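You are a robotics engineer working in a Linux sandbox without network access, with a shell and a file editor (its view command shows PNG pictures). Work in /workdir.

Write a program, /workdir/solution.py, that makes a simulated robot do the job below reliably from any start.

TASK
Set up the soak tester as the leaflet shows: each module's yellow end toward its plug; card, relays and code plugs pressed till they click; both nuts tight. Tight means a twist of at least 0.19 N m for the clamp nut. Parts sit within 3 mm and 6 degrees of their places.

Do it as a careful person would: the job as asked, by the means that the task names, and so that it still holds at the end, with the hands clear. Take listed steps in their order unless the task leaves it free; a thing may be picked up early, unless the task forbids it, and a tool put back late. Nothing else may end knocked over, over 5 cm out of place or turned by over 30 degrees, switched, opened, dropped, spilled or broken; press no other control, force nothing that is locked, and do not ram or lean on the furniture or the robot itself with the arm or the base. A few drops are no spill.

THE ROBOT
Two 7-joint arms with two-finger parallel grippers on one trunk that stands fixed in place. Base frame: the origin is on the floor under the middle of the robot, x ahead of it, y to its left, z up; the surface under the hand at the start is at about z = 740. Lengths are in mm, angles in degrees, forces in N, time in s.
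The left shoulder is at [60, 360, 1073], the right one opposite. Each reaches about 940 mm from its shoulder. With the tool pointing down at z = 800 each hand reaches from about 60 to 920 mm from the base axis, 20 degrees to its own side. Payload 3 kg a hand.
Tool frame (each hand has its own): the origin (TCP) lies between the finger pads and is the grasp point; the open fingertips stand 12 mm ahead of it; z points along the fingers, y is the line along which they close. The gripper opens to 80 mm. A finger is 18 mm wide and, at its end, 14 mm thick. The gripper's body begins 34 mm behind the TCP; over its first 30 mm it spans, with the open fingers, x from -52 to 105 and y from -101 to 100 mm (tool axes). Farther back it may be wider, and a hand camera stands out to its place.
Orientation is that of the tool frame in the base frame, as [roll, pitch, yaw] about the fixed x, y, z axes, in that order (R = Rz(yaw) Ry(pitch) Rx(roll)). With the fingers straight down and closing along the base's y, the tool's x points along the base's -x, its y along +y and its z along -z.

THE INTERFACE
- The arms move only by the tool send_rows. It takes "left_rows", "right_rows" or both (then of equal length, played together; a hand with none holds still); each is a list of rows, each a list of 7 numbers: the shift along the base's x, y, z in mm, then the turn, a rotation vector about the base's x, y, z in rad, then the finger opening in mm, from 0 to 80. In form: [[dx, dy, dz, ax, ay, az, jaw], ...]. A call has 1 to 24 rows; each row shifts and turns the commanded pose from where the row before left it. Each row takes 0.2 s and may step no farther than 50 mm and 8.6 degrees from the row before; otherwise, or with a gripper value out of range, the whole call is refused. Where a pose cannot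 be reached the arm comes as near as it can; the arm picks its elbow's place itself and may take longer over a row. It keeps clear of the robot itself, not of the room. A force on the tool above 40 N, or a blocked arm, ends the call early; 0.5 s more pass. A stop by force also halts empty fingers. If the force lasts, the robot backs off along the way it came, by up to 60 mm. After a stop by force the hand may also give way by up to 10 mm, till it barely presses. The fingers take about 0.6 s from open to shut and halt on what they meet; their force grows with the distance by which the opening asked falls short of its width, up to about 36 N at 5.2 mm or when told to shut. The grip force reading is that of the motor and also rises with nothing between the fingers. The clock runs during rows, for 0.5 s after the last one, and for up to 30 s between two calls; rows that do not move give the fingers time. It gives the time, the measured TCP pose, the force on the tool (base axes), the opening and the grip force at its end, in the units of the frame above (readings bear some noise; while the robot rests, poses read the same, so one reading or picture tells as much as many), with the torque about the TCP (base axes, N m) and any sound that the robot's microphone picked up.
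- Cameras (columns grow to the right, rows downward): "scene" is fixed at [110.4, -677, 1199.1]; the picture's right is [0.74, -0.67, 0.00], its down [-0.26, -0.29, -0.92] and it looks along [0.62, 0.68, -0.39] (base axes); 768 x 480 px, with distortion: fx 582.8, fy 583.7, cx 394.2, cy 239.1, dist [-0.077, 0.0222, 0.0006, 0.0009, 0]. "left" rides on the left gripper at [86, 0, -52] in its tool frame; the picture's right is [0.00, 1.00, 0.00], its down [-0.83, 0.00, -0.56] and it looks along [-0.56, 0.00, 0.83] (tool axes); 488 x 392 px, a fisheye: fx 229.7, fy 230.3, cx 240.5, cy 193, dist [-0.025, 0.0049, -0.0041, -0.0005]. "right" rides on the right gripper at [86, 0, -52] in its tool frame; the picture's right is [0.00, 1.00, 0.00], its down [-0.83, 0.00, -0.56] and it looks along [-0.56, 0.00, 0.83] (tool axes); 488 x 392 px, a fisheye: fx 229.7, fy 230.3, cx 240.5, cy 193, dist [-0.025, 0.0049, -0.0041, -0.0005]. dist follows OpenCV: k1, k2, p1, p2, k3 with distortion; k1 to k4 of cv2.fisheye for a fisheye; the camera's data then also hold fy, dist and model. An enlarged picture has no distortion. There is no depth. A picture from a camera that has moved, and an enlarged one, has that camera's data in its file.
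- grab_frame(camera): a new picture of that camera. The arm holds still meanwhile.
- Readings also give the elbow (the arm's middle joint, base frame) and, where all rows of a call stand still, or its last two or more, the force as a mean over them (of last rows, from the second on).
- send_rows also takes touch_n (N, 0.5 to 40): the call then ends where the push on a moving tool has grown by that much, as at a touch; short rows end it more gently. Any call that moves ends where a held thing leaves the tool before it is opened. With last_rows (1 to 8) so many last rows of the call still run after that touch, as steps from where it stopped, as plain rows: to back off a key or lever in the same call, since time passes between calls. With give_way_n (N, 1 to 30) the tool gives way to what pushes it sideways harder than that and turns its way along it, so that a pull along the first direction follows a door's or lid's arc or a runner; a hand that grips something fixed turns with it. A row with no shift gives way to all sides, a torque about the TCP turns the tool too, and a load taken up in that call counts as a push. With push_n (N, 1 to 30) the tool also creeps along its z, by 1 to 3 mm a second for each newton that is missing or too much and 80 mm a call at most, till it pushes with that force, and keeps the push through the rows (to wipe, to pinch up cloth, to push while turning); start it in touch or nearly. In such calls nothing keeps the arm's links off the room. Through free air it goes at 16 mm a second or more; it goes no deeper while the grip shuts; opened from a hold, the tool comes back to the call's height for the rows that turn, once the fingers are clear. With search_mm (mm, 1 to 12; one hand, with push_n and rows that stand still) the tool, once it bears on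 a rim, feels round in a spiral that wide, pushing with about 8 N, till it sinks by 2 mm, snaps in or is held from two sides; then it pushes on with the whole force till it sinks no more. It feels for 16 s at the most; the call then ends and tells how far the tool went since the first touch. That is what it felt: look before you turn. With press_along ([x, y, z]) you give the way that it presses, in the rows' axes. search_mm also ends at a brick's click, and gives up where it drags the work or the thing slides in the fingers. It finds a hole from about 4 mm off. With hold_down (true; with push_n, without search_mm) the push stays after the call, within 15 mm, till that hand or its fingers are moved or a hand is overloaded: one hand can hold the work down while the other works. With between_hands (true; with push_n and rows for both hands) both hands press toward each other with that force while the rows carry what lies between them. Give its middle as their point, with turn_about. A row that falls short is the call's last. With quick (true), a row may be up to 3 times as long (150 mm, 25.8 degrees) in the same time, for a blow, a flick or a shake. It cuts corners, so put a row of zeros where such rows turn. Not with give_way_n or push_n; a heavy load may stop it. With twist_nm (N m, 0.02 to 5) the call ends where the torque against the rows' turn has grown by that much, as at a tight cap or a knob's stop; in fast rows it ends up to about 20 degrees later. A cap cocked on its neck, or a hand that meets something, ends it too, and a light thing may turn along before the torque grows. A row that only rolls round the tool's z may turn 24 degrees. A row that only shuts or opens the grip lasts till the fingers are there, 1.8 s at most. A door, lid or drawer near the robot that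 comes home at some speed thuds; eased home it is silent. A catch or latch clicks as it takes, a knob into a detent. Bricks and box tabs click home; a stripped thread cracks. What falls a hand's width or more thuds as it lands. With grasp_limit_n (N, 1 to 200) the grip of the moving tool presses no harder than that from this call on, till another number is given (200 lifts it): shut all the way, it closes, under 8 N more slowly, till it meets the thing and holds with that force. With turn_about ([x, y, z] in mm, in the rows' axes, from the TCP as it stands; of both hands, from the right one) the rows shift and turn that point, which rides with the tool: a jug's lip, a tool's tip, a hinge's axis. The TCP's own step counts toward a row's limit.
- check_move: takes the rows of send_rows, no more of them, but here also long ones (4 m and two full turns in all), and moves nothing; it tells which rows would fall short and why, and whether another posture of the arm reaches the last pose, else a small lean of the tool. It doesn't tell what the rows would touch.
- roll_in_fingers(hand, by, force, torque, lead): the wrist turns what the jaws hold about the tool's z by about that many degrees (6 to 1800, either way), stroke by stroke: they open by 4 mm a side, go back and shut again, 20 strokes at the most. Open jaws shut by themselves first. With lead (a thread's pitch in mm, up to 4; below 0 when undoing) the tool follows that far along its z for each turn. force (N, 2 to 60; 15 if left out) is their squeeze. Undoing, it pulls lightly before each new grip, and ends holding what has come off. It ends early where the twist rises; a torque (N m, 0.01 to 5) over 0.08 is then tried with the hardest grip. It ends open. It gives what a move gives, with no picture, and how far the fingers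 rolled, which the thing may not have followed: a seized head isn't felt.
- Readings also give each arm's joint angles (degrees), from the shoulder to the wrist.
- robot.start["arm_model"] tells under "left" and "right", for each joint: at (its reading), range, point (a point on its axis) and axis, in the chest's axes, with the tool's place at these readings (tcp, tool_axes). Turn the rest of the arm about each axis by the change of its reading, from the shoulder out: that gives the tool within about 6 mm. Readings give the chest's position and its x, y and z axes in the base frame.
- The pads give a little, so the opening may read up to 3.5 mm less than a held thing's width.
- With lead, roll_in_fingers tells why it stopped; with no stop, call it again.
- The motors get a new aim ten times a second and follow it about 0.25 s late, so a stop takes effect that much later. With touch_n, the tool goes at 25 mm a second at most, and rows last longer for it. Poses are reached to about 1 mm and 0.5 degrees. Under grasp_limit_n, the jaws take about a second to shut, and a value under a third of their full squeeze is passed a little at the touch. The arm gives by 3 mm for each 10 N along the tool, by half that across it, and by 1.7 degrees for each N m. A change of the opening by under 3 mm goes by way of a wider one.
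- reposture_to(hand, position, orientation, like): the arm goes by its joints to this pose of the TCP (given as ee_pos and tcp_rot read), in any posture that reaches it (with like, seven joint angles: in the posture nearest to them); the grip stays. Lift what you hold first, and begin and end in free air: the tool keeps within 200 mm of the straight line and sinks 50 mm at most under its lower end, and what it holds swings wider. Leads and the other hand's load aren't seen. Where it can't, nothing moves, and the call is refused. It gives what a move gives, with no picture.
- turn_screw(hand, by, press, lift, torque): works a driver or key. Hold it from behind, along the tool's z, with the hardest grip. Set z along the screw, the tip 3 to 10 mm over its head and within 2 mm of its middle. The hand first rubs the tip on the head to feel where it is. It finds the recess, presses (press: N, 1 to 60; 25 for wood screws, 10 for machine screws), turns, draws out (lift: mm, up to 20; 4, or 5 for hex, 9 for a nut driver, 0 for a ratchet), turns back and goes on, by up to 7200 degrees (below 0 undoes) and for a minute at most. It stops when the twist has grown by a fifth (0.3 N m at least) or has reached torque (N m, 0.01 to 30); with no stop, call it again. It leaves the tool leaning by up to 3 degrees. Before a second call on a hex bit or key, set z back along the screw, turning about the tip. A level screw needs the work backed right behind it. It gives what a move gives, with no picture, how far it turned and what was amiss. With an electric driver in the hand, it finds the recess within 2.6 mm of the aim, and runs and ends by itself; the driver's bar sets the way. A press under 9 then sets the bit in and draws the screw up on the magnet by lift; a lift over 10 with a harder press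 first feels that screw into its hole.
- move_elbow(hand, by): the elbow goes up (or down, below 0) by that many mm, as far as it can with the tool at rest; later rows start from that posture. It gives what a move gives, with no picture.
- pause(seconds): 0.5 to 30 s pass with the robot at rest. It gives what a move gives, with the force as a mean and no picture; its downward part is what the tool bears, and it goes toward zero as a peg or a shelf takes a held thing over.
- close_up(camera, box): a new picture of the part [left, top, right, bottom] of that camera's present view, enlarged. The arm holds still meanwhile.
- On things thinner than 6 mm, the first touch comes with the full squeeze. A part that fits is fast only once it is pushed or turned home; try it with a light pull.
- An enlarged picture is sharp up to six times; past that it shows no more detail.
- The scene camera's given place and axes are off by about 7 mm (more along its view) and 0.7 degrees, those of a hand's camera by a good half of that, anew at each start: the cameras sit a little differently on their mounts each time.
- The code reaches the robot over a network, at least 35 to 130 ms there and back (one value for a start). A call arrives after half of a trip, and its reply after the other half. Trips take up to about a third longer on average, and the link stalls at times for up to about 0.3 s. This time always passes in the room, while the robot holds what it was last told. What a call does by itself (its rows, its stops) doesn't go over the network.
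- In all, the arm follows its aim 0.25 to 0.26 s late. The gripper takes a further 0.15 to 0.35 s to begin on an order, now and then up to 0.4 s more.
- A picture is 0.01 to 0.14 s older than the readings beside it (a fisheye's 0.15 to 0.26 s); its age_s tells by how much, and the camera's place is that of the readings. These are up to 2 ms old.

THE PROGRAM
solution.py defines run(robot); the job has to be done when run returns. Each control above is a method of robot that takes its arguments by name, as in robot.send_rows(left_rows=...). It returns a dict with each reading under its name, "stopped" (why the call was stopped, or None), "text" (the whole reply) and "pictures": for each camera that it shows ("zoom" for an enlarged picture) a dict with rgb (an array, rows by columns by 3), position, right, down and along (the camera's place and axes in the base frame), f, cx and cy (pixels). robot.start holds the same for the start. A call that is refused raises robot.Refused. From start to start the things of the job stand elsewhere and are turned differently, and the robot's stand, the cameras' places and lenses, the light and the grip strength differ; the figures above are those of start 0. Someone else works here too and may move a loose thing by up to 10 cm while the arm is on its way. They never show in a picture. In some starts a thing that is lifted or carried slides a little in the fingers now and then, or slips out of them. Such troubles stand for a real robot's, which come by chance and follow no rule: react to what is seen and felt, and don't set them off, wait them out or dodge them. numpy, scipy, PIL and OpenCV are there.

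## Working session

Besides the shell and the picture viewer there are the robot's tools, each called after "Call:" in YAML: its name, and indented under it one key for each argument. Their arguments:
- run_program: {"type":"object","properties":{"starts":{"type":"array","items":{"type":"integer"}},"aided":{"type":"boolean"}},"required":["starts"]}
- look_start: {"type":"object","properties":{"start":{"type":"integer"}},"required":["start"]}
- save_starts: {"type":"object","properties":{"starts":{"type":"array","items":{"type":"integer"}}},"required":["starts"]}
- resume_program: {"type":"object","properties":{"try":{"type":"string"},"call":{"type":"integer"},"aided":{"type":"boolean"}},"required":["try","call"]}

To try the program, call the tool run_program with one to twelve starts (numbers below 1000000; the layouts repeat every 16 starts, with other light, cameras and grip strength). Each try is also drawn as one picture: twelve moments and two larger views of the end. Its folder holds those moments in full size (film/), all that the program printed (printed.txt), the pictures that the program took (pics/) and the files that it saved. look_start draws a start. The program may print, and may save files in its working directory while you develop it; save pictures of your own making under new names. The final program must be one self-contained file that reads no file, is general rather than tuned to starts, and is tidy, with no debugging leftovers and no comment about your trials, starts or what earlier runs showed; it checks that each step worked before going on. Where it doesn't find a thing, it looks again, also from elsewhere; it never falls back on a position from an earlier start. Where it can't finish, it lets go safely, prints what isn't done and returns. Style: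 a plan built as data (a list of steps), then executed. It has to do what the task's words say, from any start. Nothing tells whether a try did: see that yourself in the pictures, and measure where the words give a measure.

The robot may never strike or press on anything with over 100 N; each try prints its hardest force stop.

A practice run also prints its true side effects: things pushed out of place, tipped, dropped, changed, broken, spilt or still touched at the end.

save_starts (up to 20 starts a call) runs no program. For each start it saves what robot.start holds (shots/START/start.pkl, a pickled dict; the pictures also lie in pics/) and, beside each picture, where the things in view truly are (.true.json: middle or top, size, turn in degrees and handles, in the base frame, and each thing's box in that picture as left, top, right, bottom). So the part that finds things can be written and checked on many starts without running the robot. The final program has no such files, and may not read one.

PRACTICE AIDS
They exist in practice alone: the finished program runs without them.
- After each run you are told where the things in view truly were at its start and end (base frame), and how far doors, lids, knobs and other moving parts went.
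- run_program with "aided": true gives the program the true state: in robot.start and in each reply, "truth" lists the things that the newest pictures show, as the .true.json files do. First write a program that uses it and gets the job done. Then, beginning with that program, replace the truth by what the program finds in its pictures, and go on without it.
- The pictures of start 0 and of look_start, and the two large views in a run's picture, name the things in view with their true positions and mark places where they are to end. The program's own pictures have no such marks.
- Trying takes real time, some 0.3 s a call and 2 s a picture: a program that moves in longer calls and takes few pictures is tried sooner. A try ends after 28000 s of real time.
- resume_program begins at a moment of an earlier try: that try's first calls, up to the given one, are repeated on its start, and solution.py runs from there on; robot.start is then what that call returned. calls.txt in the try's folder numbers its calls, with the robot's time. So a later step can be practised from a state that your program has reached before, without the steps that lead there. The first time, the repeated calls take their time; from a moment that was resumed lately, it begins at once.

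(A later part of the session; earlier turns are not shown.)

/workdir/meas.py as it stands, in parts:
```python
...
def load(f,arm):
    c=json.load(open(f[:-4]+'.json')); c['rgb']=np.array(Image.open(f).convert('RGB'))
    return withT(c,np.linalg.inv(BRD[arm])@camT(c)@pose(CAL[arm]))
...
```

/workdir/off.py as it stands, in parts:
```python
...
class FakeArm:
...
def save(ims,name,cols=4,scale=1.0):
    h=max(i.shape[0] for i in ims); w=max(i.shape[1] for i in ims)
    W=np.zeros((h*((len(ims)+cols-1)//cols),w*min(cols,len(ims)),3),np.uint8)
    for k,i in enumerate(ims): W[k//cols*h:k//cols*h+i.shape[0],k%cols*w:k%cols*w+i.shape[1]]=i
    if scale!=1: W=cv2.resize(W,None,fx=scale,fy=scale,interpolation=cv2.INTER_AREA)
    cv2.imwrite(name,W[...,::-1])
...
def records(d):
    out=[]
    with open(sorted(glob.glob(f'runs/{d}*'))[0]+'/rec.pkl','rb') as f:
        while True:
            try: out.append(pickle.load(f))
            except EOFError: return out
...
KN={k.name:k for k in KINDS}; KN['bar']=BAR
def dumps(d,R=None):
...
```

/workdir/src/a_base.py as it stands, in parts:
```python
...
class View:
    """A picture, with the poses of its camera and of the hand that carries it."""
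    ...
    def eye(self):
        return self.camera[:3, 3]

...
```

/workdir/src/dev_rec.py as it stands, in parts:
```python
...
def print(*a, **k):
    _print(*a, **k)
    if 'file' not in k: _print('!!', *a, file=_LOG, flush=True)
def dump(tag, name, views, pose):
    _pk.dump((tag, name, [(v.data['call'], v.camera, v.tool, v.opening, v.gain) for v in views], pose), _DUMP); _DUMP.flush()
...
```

```bash
cd /workdir && W=170 ./lg 016_start21 | head -150
```

```text
== /workdir/runs/016_start21
left [779.54 -49.94 752.87] [0.03 0.08 0.07] [-2.19 -0.81 -9.57] [ 0.3 -0.27 -0.05] [0.2 0.3 0.2 0.2 0.2 0.1 0.1 0.2 0.2 0.2] 10
overhang 0.56
right [780.18 -49.57 753.76] [-0.01 0.09 0.05] [ 1.6 -1.93 -3.31] [ 0.1 -0.38 0.72] [0.2 0.1 0.2 0.4 0.2 0.4 0.3 0.2 0.3 0.3] 10
overhang 0.57
survey 0 {} [array([254.35, -91.29])]
socket 1 call 74 left final 3.5 [-73.59 279.72] 6 grip 32.0 [-6. 0. 16.14] [ 0. -8. 0.]
 seen 3 [-0.01 0.02 -0.13] 1.0 0.99 z -14.0
 grip 31.6 [ 0. -0.05 0.12] [-0.21 -0. 0.24] 1.0
 hand [-0. 0.02 0.01] [-0.06 -0. 0.01] 1.0 31.6
 over (0, 0) [-0.93 -0.16] left 0.31 of 0.0 [-0.52 0.43] [ 2.5 -2.6 -0.4] 
 seated [-0.75 0.48 0.46] [-0.38 0.12 -0.19] 1.0
socket 2 call 97 right final 9.3 [-139.65 204.45] 10 grip 46.0 [-0. -6. 18.14] [ 6. -6. 90.]
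 seen 3 [ 0.06 0.01 -0.04] 1.0 1.0 z -14.1
 grip 45.6 [0.05 0.01 1.15] [ 0.07 -0. -0.03] 1.0
 hand [ 0.01 -0. -0.12] [-0.04 -0. 0.03] 0.91 45.6
 over (0, 0) [0.81 0.42] left 1.4 of 1.5 [0.43 0.02] [-0.5 1.7 -1.5] 
 seated [ 0.25 -0.2 0.77] [ 0.05 -0.01 0.09] 1.0
socket 3 call 120 right final 15.1 [-57.3 171.78] -173 grip 46.0 [ 0. 0. 19.89] [-24. 24. 88.]
 seen 3 [-0.05 0.04 -0.05] 1.0 1.0 z -13.7
 grip 45.2 [-0.01 -0. 0.34] [-0.05 -0. 0.1 ] 1.0
 hand [-0.03 0. -0.11] [ 0.03 -0. 0.02] 1.0 45.2
 over (0, 0) [ 0.28 -1.2 ] left 0.44 of 1.0 [-0.21 -0.3 ] [-0.4 0.4 3. ] 
 seated [0.43 0.52 0.39] [-0.25 -0.17 -0.02] 1.0
socket 4 call 143 left via [-190. 60.] 2.2 [ 29.98 228.05] 44 grip 32.0 [ 0. 0. 15.] [0. 0. 0.]
 seen 3 [ 0.04 -0.02 -0.08] 1.0 1.0 z -13.7
 grip 31.3 [ 0.04 -0.04 0.29] [-0.03 0. -0.07] 0.99
!! socket 4: the left arm was stopped: stopped in row 11 (left hand): the held thing left the tool; the commanded pose is now the measured one
TROUBLE call 156 [-94.97 131.18 26.25] 
LOST socket from [ 29.98 228.05 -14.2 ] stop [-94.62 131.07 89.7 ] call 158 
survey 0 {} [array([254.35, -91.29])]
socket 4 call 181 left via [-130. 0.] 3.6 [-17.56 190.24] -145 grip 46.0 [ 0. 0. 15.] [ 0. 0. 90.]
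 seen 3 [-0.05 0. 0.19] 1.0 1.0 z -14.0
 grip 45.8 [-0.12 -0.08 0.22] [ 0.12 -0. -0.01] 1.0
!! socket 4: the left arm was stopped: stopped in row 12 (left hand): the held thing left the tool; the commanded pose is now the measured one
TROUBLE call 194 [-118.27 21.98 28.9 ] 
LOST socket from [-17.56 190.24 -14.18] stop [-116.74 24.11 88.6 ] call 196 
survey 1 {} [array([254.35, -91.29])]
socket 4 call 227 left via [-190. 120.] 1.5 [-88.56 82.58] 4 grip 32.0 [ 0. 0. 15.] [0. 0. 0.]
 seen 3 [ 0. 0.04 -0.01] 1.0 1.0 z -13.8
 grip 31.4 [ 0.01 -0.09 0.26] [-0.06 0. 0.01] 1.0
 hand [-0. 0.02 0.03] [ 0. 0. -0.] 1.0 31.4
 down 0.12
socket 4 call 245 right final 8.1 [-190. 120.] 0 grip 46.0 [ 0. 0. 17.6] [ 3. -3. 90.]
 seen 3 [-0. -0.03 -0.07] 1.0 1.0 z -14.2
 grip 45.8 [-0.03 -0. 0.52] [-0.14 -0. 0.17] 0.99
 hand [ 0.03 -0. -0.1 ] [-0.04 -0. -0.05] 0.78 45.8
 over (0, 0) [-0.96 -0.5 ] left 2.15 of 2.5 [-0.44 -0.3 ] [ 1.8 -0.6 0.8] 
 seated [-0.46 -0.4 0.9 ] [-0.08 -0.3 -0.3 ] 0.99
module 1 call 268 left final 8.4 [ 50.63 322.8 ] 1 grip 15.0 [ 0. 0. 15.4] [ 0. -4. 0.]
 seen 3 [ 0.02 -0. -0.06] 1.0 1.0 z -13.7
 grip 13.7 [ 0. -0.07 0.5 ] [ 0. -0. -0.05] 1.0
 hand [-0. 0.01 -0.01] [ 0.03 -0. -0.11] 0.99 13.7
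 over (0, 0) [-0.17 -0.15] left 0.44 of 0.5 [ 0.93 -0.15] [0.3 0.8 1.8] 
 seated [0.42 0. 0.03] [ 0.04 -0.08 0.47] 0.99
module 2 call 291 left final 9.3 [-13.69 291.77] -13 grip 15.0 [ 0. 0. 16.41] [ 0. -12. 0.]
 seen 3 [-0.14 0.02 0.02] 0.97 1.0 z -13.7
 grip 14.0 [-0.01 -0.02 0.43] [ 0. -0. 0.11] 1.0
!! module 2: the left arm was stopped: stopped in row 13 (left hand): the held thing left the tool; the commanded pose is now the measured one
TROUBLE call 303 [ -8.96 165.46 67.52] 
LOST module from [-13.69 291.77 -14.37] stop [ -8.99 168.17 89.72] call 305 
survey 0 {} [array([254.35, -91.29])]
module 2 call 328 left final 8.7 [-15.61 263.68] -11 grip 15.0 [ 0. 0. 16.41] [ 0. -12. 0.]
 seen 3 [-0. -0.03 0.03] 1.0 1.0 z -13.7
 grip 13.5 [-0.01 -0.05 0.55] [-0. -0. 0.05] 1.0
 hand [-0. -0.02 -0. ] [ 0.03 -0. -0.04] 0.98 13.5
 over (0, 0) [0.34 0.83] left 0.29 of 0.25 [-0.15 0.73] [ 0.9 -0.3 1.1] 
 seated [ 0.28 0.74 -0.1 ] [-0.45 -0.14 -0.21] 0.95
module 3 call 351 left final 12.1 [-28.97 339.46] -15 grip 15.0 [ 0. 0. 17.48] [ 0. -25. 0.]
 seen 3 [ 0.22 -0.05 0.05] 0.81 0.56 z -14.1
 grip 14.2 [-0.01 -0.02 0.93] [-0.01 -0. -0.03] 1.0
!! module 3: the left arm was stopped: stopped in row 12 (left hand): the held thing left the tool; the commanded pose is now the measured one
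TROUBLE call 363 [-25.92 199.45 36.83] 
LOST module from [-28.97 339.46 -13.8 ] stop [-25.18 203.29 90.13] call 365 
survey 0 {} [array([254.35, -91.29])]
module 3 call 388 left final 12.1 [-22.16 385.62] 18 grip 15.0 [ 0. 0. 17.48] [ 0. -25. 0.]
 seen 3 [0.07 0.04 0.05] 0.96 0.84 z -13.7
 grip 14.4 [ 0.02 -0.05 1.26] [-0.01 -0. -0.08] 1.0
 hand [-0. 0.02 -0.09] [ 0.06 -0. -0.11] 0.98 14.4
 over (0, 0) [0.39 0.19] left 2.15 of 0.75 [0.29 0.29] [ 0.5 -0.2 0.6] 
 over (1.1, 0) [-0.02 0.49] left 3.26 of 0.75 [ 0.49 -0.41] [-0.1 -0.6 1.3] 
 hand [-0. -0.01 -0.03] [ 0.06 0. -0.11] 0.96 14.4
 over (-1.1, 0) [0.67 0.01] left 2.52 of 0.75 [0.07 0.91] [ 3.9 -1.3 -1.1] 
 over (0, 0.9) [ 0.76 -0.08] left 2.92 of 0.75 [1.47 0.82] [-0.5 -0.3 0. ] 
 over (0, -0.9) [0.07 0.32] left 3.02 of 0.75 [-1.33 0.02] [-1. -0.6 0.6] 
 hand [-0. -0.01 0.01] [ 0.04 -0. -0.09] 0.98 14.4
 over (2.2, 0) [-0.46 0.06] left 2.96 of 0.75 [ 0.15 -0.84] [-0.9 -0.2 2.6] 
 over (-2.2, 0) [-0.46 -0.26] left 2.66 of 0.75 [ 0.75 -0.16] [0.4 0.8 0.2] 
 over (1.2, 1.1) [0.04 0.46] left 3.96 of 0.75 [ 0.64 -0.44] [ 0.1 -0.8 -0.1] 
 hand [-0. 0.01 -0.02] [ 0.03 -0. -0.03] 0.96 14.4
 over (-1.2, -1.1) [ 0.24 -0.14] left 2.31 of 0.75 [-0.05 0.36] [ 2.7 -1.9 0. ] 
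 over (1.2, -1.1) [ 0.34 -0.43] left 3.92 of 0.75 [-0.26 -0.23] [-0.1 -0.2 -0.2] 
 over (-1.2, 1.1) [-0.57 0.26] left 4.61 of 0.75 [-1.17 0.16] [-0.4 0.2 0.9] 
 hand [-0. 0. -0.98] [ 0.02 -0. -0.01] 0.97 14.4
 over (3.3, 0) [-0.49 0.18] left 3.23 of 0.75 [-0.38 0.18] [ 0.2 -0.9 1.2] 
 over (-3.3, 0) [1.02 1.04] left 3.02 of 0.75 [1.02 0.44] [-0.1 0.6 0.4] 
!! module 3: the module does not go in
TROUBLE call 473 [ -1.81 -24. 31.36] 
 hand [-0.01 0.02 -0.09] [-0.04 0. -0.04] 0.91 14.4
 down -0.01
survey 1 {} [array([254.35, -91.29])]
module 3 call 506 left final 12.1 [-29.45 304.82] -14 grip 15.0 [ 0. 0. 17.48] [ 0. -25. 0.]
 seen 3 [ 0.02 -0.01 -0.03] 0.97 0.86 z -13.6
 grip 14.1 [-0.04 -0.15 1.12] [0.03 0. 0.1 ] 0.82
 hand [-0. 0.01 0.03] [-0.03 -0. -0.01] 0.96 14.1
 over (0, 0) [ 0.39 -0.72] left 0.43 of 0.5 [-1.01 0.38] [ 0.6 -1. 1.9] 
 seated [-0.71 -0.13 -0.03] [-0.16 -0.41 -0. ] 0.97
module 4 call 530 left via [-190. 60.] 2.0 [-23.03 385.58] 17 grip 15.0 [ 0. 0. 14.8] [0. 0. 0.]
 seen 3 [-0.02 0.12 -0.28] 0.99 0.99 z -14.0
 grip 14.0 [ 0.02 -0.06 0.41] [-0.02 -0. 0. ] 1.0
 hand [-0. -0.02 -0.13] [ 0.06 -0. -0.18] 0.96 14.0
 down -0.17
module 4 call 547 right final 7.7 [-190. 60.] 0 grip 15.0 [ 0. 0. 14.8] [0. 0. 0.]
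 seen 3 [-0.08 0.02 -0.08] 0.99 1.0 z -13.8
 grip 14.1 [-0. -0.03 0.35] [-0.02 -0. 0.02] 1.0
 hand [-0. -0. -0.07] [ 0.03 -0. -0.07] 0.99 14.1
 over (0, 0) [ 0.6 -0.04] left 0.23 of 0.0 [1. 0.96] [-0.9 0.1 0.2] 
 seated [0.78 0.46 0.38] [-2.46 0.1 -0.49] 0.98
card call 571 right final 3.4 [ 114.43 -306.83] -8 grip 60.0 [ 0. 0. 42.35] [ 0. -20. 0.]
!! card: the card is not where it was
TROUBLE call 575 [ 118.4 -358.4 157.51] 
survey 0 {} [array([254.35, -91.29])]
card call 594 right final 3.4 [ 115.14 -306.48] -6 grip 60.0 [ 0. 0. 42.35] [ 0. -20. 0.]
 seen 3 [ 0.04 -0.34 -0.4 ] 0.85 0.62 z -7.5
 grip 59.6 [-0.03 -0.19 -0.05] [ 0.1 0. -0.21] 0.7
 hand [-0. 0.06 1.02] [-0.02 -0. 0.07] 0.5 59.7
 over (0, 0) [ 0.92 -0.67] left 4.42 of 0.0 [0.44 0.03] [2.8 1.5 1.4] snap
 over (1.1, 0) [-0.66 0.03] left 4.42 of 0.0 [-0.66 0.03] [-0.3 0. 0.6] snap
 hand [0. 0.09 0.2 ] [-0.04 -0. 0.03] 0.49 59.7
 over (-1.1, 0) [ 0.7 -0.35] left 4.71 of 0.0 [1.21 0.05] [ 5.6 2.9 -0.7] snappopsnap
 over (0, 0.9) [-1. -0.24] left 4.51 of 0.0 [ 0.31 -0.94] [ 3.4 -1.5 0.6] snappopsnappopsnap
 over (0, -0.9) [-0.19 0.76] left 4.51 of 0.0 [0.21 0.96] [0.2 0.4 1.2] snappopsnappopsnappopsnap
 hand [0. 0. 0.05] [-0.03 -0. 0.01] 0.48 59.7
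 over (2.2, 0) [-0.2 -0.37] left 4.46 of 0.0 [-0.59 0.03] [-2.7 0.4 -0.6] snappopsnappopsnappopsnapsnap
 over (-2.2, 0) [ 0.8 -0.67] left 3.95 of 0.0 [ 0.21 -0.17] [ 5.3 2.2 -0.6] snappopsnappopsnappopsnapsnappopsnap
 over (1.2, 1.1) [-2.3 -0.37] left 10.66 of 0.0 [-0.8 -0.17] [ 0.9 -2.5 1.4] snappopsnappopsnappopsnapsnappopsnappop
 hand [0. 0.05 0.62] [-0.1 -0. 0.07] 0.51 59.7
 over (-1.2, -1.1) [0.51 1.61] left 4.36 of 0.0 [1.12 1.11] [15.1 4.5 -2.2] snappopsnappopsnappopsnapsnappopsnappopsnap
 over (1.2, -1.1) [-1.18 1.21] left 4.35 of 0.0 [-1.28 1.11] [ 1.2 2.5 -0.9] snappopsnappopsnappopsnapsnappopsnappopsnap
 over (-1.2, 1.1) [ 0. -0.59] left 11.36 of 0.0 [ 0.3 -0.49] [ 1.4 -0.8 0.9] snappopsnappopsnappopsnapsnappopsnappopsnappop
 hand [ 0. -0.04 0.02] [-0.02 -0. 0. ] 0.5 59.7
 over (3.3, 0) [-2.5 0.67] left 3.84 of 0.0 [-1.59 -0.03] [-3.5 -5.1 2.5] snappopsnappopsnappopsnapsnappopsnappopsnappopsnap
 over (-3.3, 0) [0.4 0.57] left 4.07 of 0.0 [ 3.11 -0.14] [ 7.9 2.2 -1.7] snappopsnappopsnappopsnapsnappopsnappopsnappopsnappopsnap
!! card: the card does not go in
TROUBLE call 666 [61.88 -0.84 55.6 ] snappopsnappopsnappopsnapsnappopsnappopsnappopsnappopsnappop
 hand [0.01 0.03 0.49] [-0.04 -0. -0.02] 0.5 59.7
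!! card: the right arm was stopped: stopped in row 3 (right hand): the force on the tool changed by as much as was asked; the commanded pose now lies on the row's line, a
TROUBLE call 670 [ 113.87 -306.78 47.16] snappopsnappopsnappopsnapsnappopsnappopsnappopsnappopsnappop
 hand [ 0. 0.02 -1.23] [ 0.01 0. -0.12] 0.5 59.7
 down 11.14
```

View /workdir/runs/016_start16/film.png

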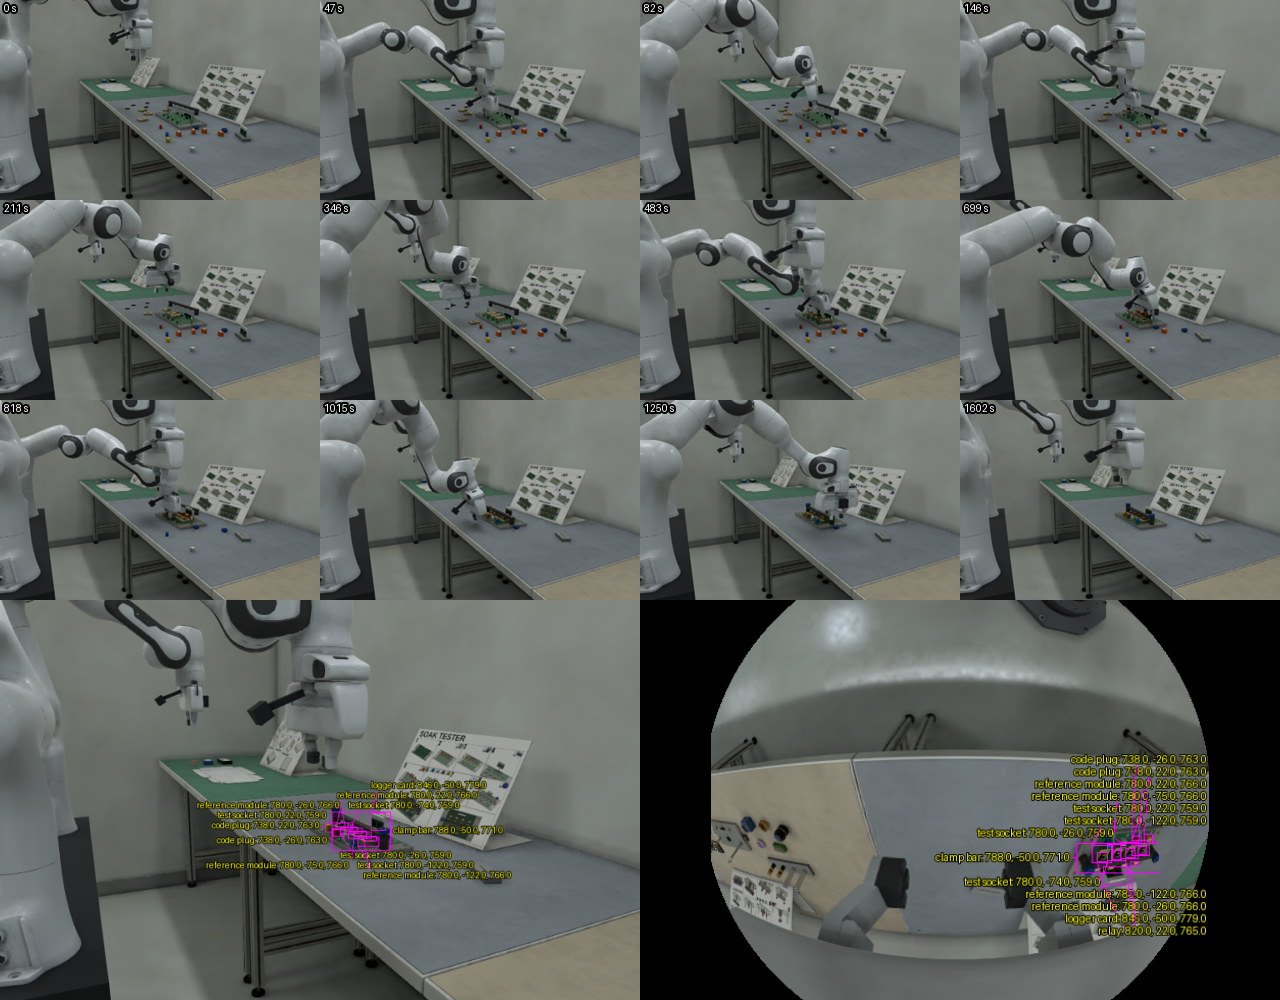

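```bash
cd /workdir && cat > mk_strays.py <<'E'
from off import *
import off
S=[]
for d in sorted(glob.glob('runs/017_*')):
    name=d.split('/')[1]
    R=records(name)
    for tag,kind,views,info in dumps(name,R):
        if tag=='stray' and views:
            S.append((name,kind.name,[(v.data,v.camera,v.tool,v.opening,v.gain) for v in views],info))
pickle.dump(S,open('/tmp/strays.pkl','wb'))
for i,(n,k,vs,(c,t,known)) in enumerate(S): print(i,n[9:],k,np.round(c,1),t['yaw'],t['tilt'],t['foot_top_z'],len(vs))
print(S[0][3][1])
E
python mk_strays.py; ls -la /tmp/strays.pkl
```

```text
0 0 socket [-91.5  77.4  -8. ] -76.0 0 [740.0, 751.0] 4
1 0 socket [-92.8 152.7  -8.8] -118.0 0 [740.0, 751.0] 4
2 0 module [-98.6 115.4  -9. ] -95.0 0 [740.0, 749.0] 4
3 0 card [102.4  -7.1  -3.8] -88.0 106 [740.0, 760.0] 4
4 0 relay [-107.6   16.7   -3.8] -89.0 0 [740.0, 760.0] 4
5 0 relay [44.4  1.9 11.2] 91.0 90 [754.0, 776.0] 4
6 0 relay [-5.6 -6.2 10.2] 36.0 0 [754.0, 774.0] 4
7 0 yellow plug [-105.5  -74.3   -5.8] -88.0 0 [740.0, 757.0] 4
8 0 clamp bar [-53.6  -1.2  17.2] -89.0 0 [754.0, 788.0] 4
9 10 socket [-108.2  -22.3   -8.4] 33.0 0 [740.0, 751.0] 4
10 10 module [ -4.8 105.3   7.9] -164.0 90 [754.0, 769.0] 4
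11 10 module [ -0.8 -20.7   5. ] -90.0 0 [754.0, 763.0] 4
12 10 module [-79.8 112.3  -6.1] 151.0 90 [740.0, 755.0] 4
13 10 card [  78.9 -206.2   -1.5] -40.0 86 [737.0, 767.0] 4
14 10 relay [  63.8 -154.2   -2.5] -157.0 90 [740.0, 762.0] 4
15 10 relay [-36.2 -93.2  10.6] -103.0 0 [754.0, 774.0] 4
16 10 yellow plug [-123.2  -97.3   -5.3] -99.0 0 [740.0, 757.0] 4
17 12 module [-77.   14.8  -0.4] -126.0 90 [740.0, 766.0] 4
18 12 card [67.6 -6.9 29.6] -89.0 10 [756.0, 811.0] 4
19 12 relay [-113.3  -51.2   -3.4] -93.0 0 [740.0, 760.0] 4
20 12 relay [ -25.2 -191.    -3.3] -78.0 0 [740.0, 760.0] 4
21 2 socket [-30.8  92.5  15.2] 25.0 19 [754.0, 782.0] 4
22 2 module [-90.7 -37.1  -9.7] -87.0 180 [740.0, 749.0] 4
23 2 card [  52.7 -313.     3. ] -87.0 85 [751.0, 762.0] 4
24 2 relay [ 2.3 22.6 11.2] -90.0 0 [754.0, 774.0] 4
25 2 relay [ -98.4 -288.1   -3.9] -80.0 0 [740.0, 760.0] 4
26 2 red plug [-41.6 -52.1   6.3] 126.0 90 [754.0, 766.0] 4
27 2 clamp bar [-83.7  -1.1   3.3] -90.0 0 [740.0, 774.0] 4
28 3 socket [-77.7 -21.2   0.3] -92.0 23 [740.0, 769.0] 4
29 3 socket [-85.7 -73.3   6.3] -96.0 19 [746.0, 774.0] 4
30 3 module [ 56.3 368.2  -8.5] -108.0 0 [740.0, 749.0] 4
31 3 module [-151.8   34.7   -9.6] -90.0 0 [740.0, 749.0] 4
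32 3 card [ 87.3 -64.1   1.2] -80.0 113 [740.0, 769.0] 4
33 3 clamp bar [-189.7   10.7    3.5] 90.0 0 [740.0, 774.0] 4
34 4 socket [-137.3   65.2   -8.9] -107.0 0 [740.0, 751.0] 4
35 4 socket [-69.4 180.3  -8.9] -64.0 0 [740.0, 751.0] 4
36 4 card [  98.9 -199.6  -10.6] -80.0 85 [737.0, 748.0] 4
37 4 relay [-90.3  23.3  -3.8] -92.0 0 [740.0, 760.0] 4
38 4 relay [ 28.8 -25.6  10.3] -85.0 66 [754.0, 775.0] 4
39 4 relay [-73.2 -71.7  -3.7] -101.0 0 [740.0, 760.0] 4
40 4 yellow plug [-51.2 -35.7   7.3] 92.0 90 [754.0, 769.0] 4
41 4 red plug [-134.2  -41.8   -5.8] -104.0 0 [740.0, 757.0] 4
42 4 clamp bar [-167.2  275.4  -10.1] 176.0 7 [709.0, 777.0] 4
43 6 socket [-96.9  56.7  -8.9] -89.0 0 [740.0, 751.0] 4
44 6 card [  92.3 -105.2   -2.1] -91.0 61 [737.0, 766.0] 4
45 6 relay [41.2 -2.2 10.9] 106.0 90 [754.0, 776.0] 4
46 6 relay [  17.3 -159.2   -3. ] -121.0 90 [740.0, 762.0] 4
47 6 relay [ -39.6 -230.3   -3.9] -90.0 0 [740.0, 760.0] 4
48 6 yellow plug [ -70.5 -283.3   -5.9] -73.0 0 [740.0, 757.0] 4
49 6 red plug [-73.5   7.4  -7.1] -90.0 90 [740.0, 752.0] 4
50 6 clamp bar [-164.6  199.4    4.1] -90.0 0 [740.0, 774.0] 4
51 8 module [-49.6  60.    5.4] -124.0 0 [754.0, 763.0] 4
52 8 card [  61.  -181.1    3.3] -45.0 85 [752.0, 763.0] 4
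53 8 relay [34.8 24.9 16.4] -90.0 33 [757.0, 782.0] 4
54 8 relay [-80.1 -79.2  -6.5] 0.0 90 [740.0, 754.0] 4
55 8 yellow plug [ -88.9 -232.2   -5.5] -80.0 0 [740.0, 757.0] 4
{'name': 'test socket', 'centre': [689.0, 27.0, 745.0], 'size': [32.0, 46.0, 11.0], 'yaw': -76.0, 'tilt': 0, 'foot_top_z': [740.0, 751.0]}
-rw-r--r-- 1 agent agent 160402179 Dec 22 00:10 /tmp/strays.pkl
```

```bash
cd /workdir && cat >> off.py <<'E'
def strays():
    out=[]
    for n,k,vs,info in pickle.load(open('/tmp/strays.pkl','rb')):
        views=[]
        for data,cam,tool,op,gain in vs:
            v=View(data,FakeArm(np.eye(4),np.eye(4),gain,op)); v.camera,v.tool=cam,tool; views.append(v)
        out.append((n,KN[k],views,info))
    return out
def im8(v,size=None):
    im=np.clip(v.rgb,0,255).astype(np.uint8)[::-1,::-1]
    return im if size is None else cv2.resize(im,(size,size),interpolation=cv2.INTER_AREA)
E
cat > t.py <<'E'
from off import *
S=strays()
print(S[0][2][0].rgb.shape)
save([im8(v,320) for i in (3,13,18,23,32) for v in S[i][2]],'/tmp/a.png')
save([im8(v,320) for i in (10,17,22,5,54) for v in S[i][2]],'/tmp/b.png')
E
python t.py
```

```text
(488, 488, 3)
```

View /tmp/a.png

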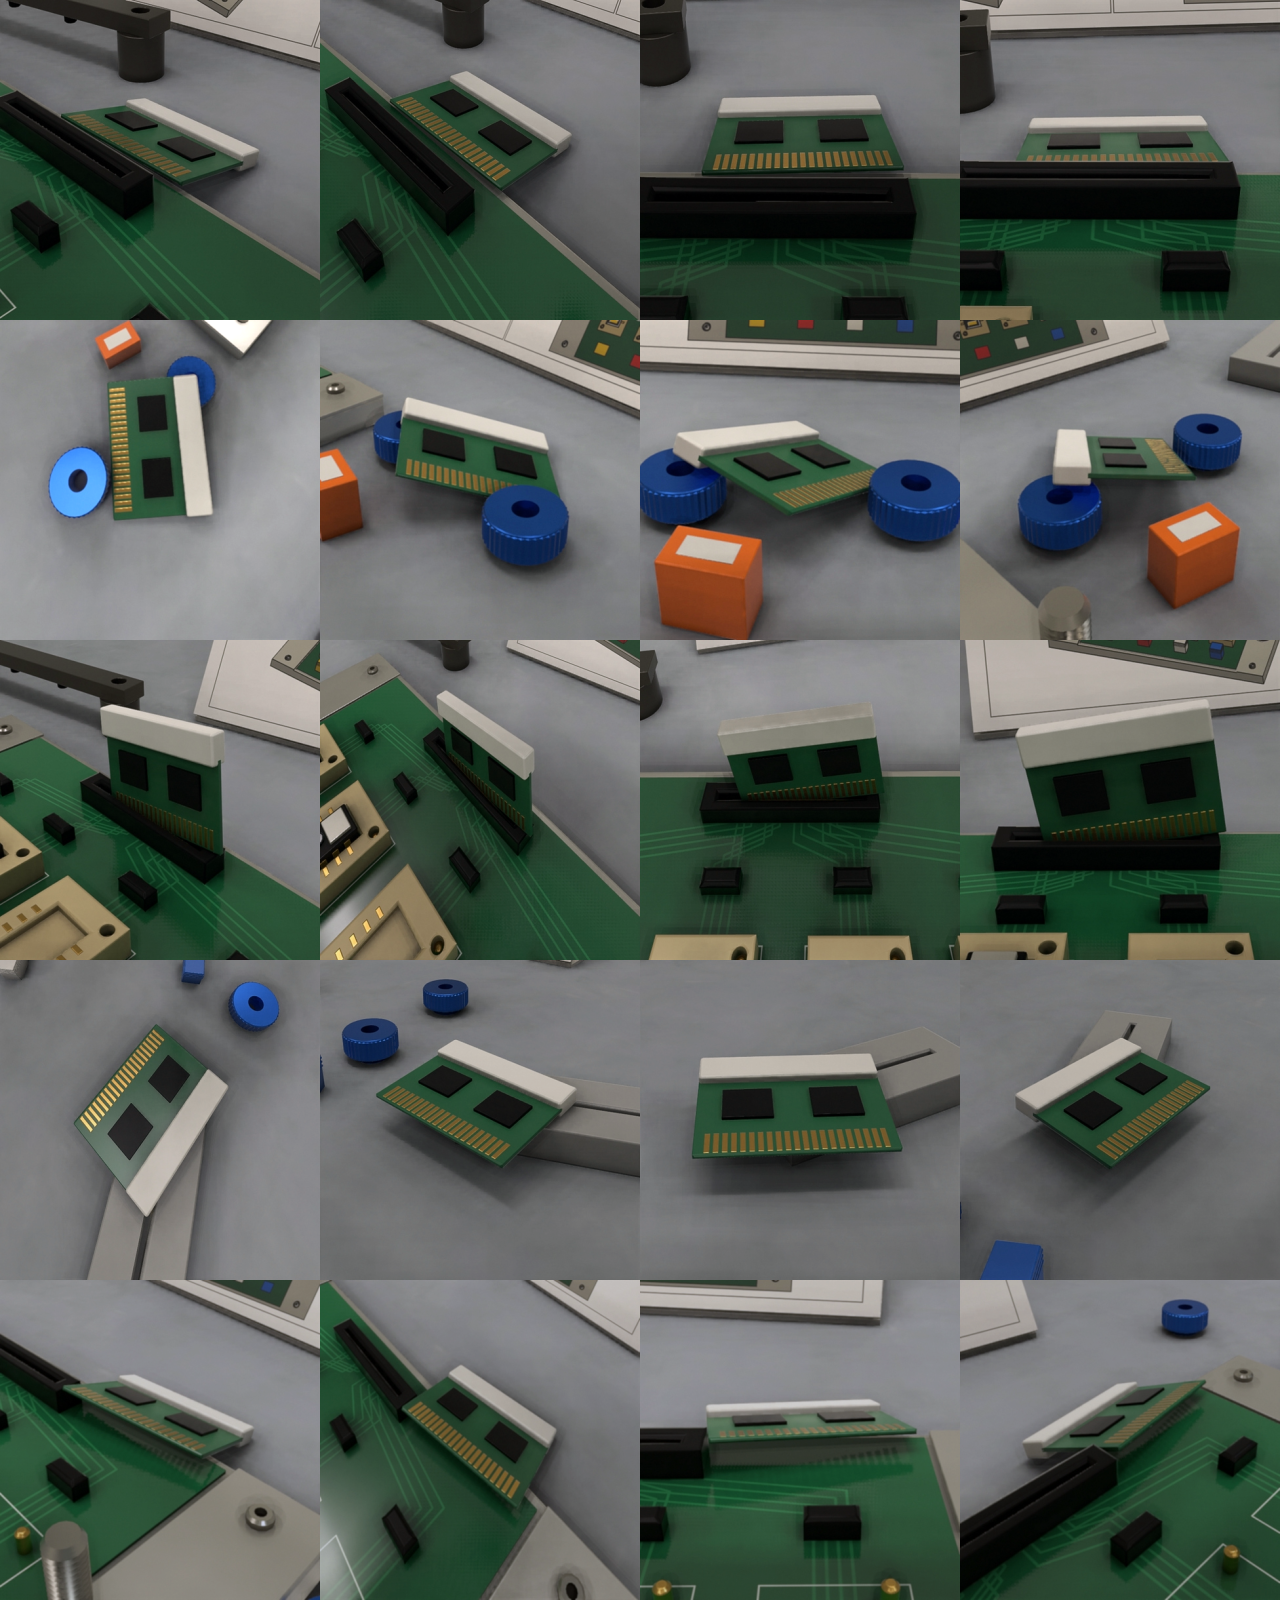

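View /tmp/b.png

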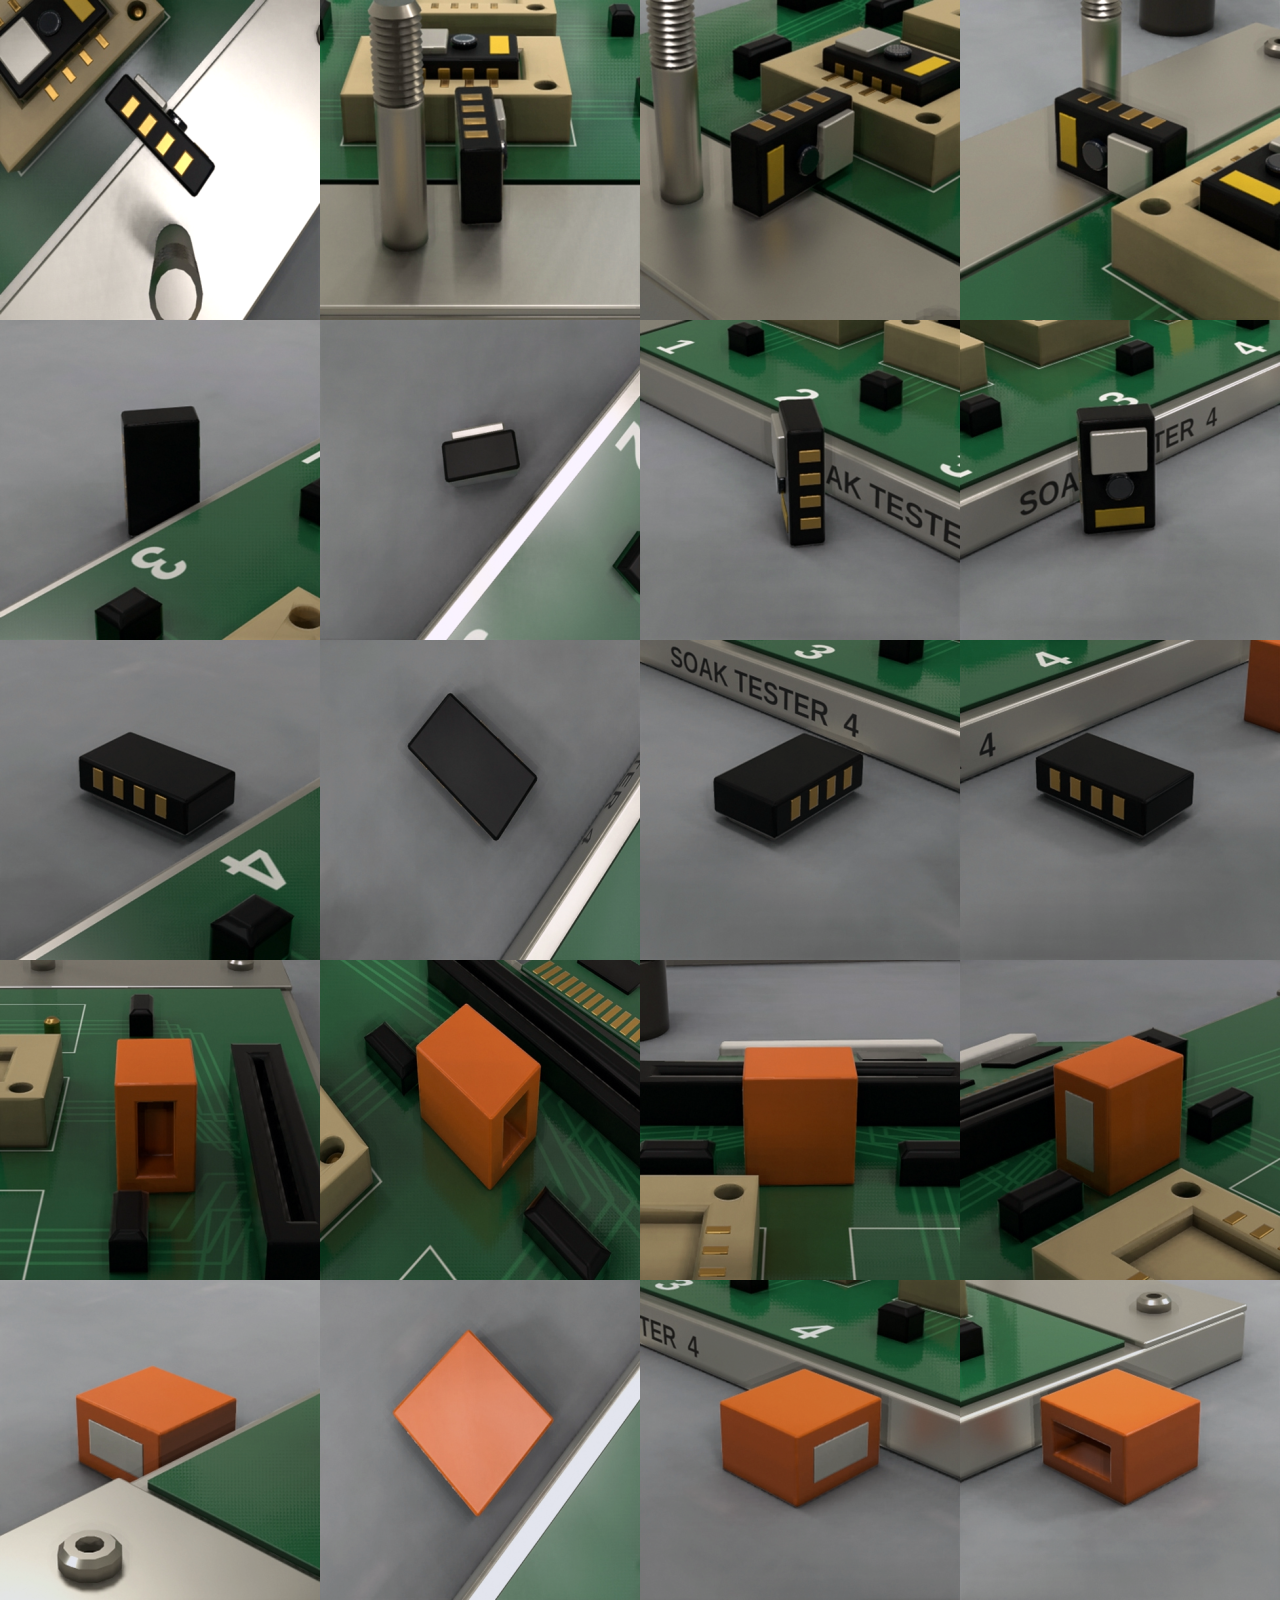

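```bash
cd /workdir && cat > t.py <<'E'
from off import *
S=strays()
save([im8(v,320) for i in (26,40,49,29,53) for v in S[i][2]],'/tmp/a.png')
D=dumps('016_start30')
print([(t,k.name) for t,k,v,p in D][-8:])
E
python t.py; tail -30 runs/016_start30/log.txt | cut -c1-200
```

```text
[('hand', 'nut'), ('seated', 'nut'), ('take', 'nut'), ('hand', 'nut'), ('seated', 'nut'), ('survey', 'clamp bar'), ('survey', 'clamp bar'), ('survey', 'clamp bar')]
  roll 0.33 None 309.0 7 39.9 
  roll 0.43 the twist at the wrist rose to the torque asked for 2.0 2 38.8 
  probe 34.1 [(1.3, 0.05), (3.0, -0.07), (4.5, -0.04), (5.7, 0.18), (7.2, 0.18), (8.4, 0.11), (14.3, 0.33), (20.4, 0.29), (26.6, 0.08), (32.6, 0.09), (38.9, -0.04), (44.5, 0.31)] 
  seated [-0.13  0.56  0.35] [ 0.47  0.78 -0.  ] 0.94
right nut call 602 right final 1.4 [  39.52 -166.15] -66 grip 26.0 [ 0.  0. 16.] [0. 0. 0.]
  seen 1 [ 0.24 -0.29 -0.02] 0.97 0.97 z -14.0
  seen 2 [ 0.04 -0.03 -0.66] 1.0 1.0 z -14.7
  seen 3 [-0.05  0.06  0.18] 0.97 0.9 z -14.5
  grip 25.1 [-0.1  -0.04  0.82] [-0. -0. -0.] 1.0
  hand [-0.    0.02 -0.03] [ 0.01 -0.    0.  ] 1.0 25.1
  on stud 7.55 [0.08 0.09] [ 1.9  0.  -2.1] 620
  roll 8.36 the grip shut on nothing 100.0 2 0.1 
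  probe 34.2 [(1.3, 0.13), (2.6, 0.18), (4.0, 0.17), (5.6, 0.14), (7.1, 0.18), (8.6, 0.11), (14.8, 0.2), (20.6, 0.17), (26.6, 0.15), (32.7, 0.14), (38.5, 0.21), (44.6, 0.12)] 
  seated [-1.63 -1.46  1.  ] [-9.67 -0.43 -0.  ] 0.1
!! right nut: the nut does not lie right
TROUBLE call 642 [ 23.11 -59.08 164.15] 
right nut call 644 right final 1.2 [   6.37 -123.46] 75 grip 26.0 [ 0.  0. 16.] [0. 0. 0.]
  seen 1 [-4.28  2.58 -0.  ] 0.07 0.07 z 35.0
!! right nut: the nut is not where it was
TROUBLE call 646 [ 14.76 -82.33 121.6 ] 
survey 0 {'nut': 1} [array([249.5 , -69.16])]
!! right nut: no nut is within reach
TROUBLE call 665 [-99.59 331.32 225.59] 
survey 1 {'nut': 1} [array([249.5 , -69.16])]
!! right nut: no nut is within reach
TROUBLE call 692 [ -71.56 -439.98  201.42] 
survey 2 {'nut': 1} [array([249.5 , -69.16])]
!! right nut: no nut is within reach
TROUBLE call 711 [-139.86  389.57  259.95] 
!! NOT DONE right nut: given up
```

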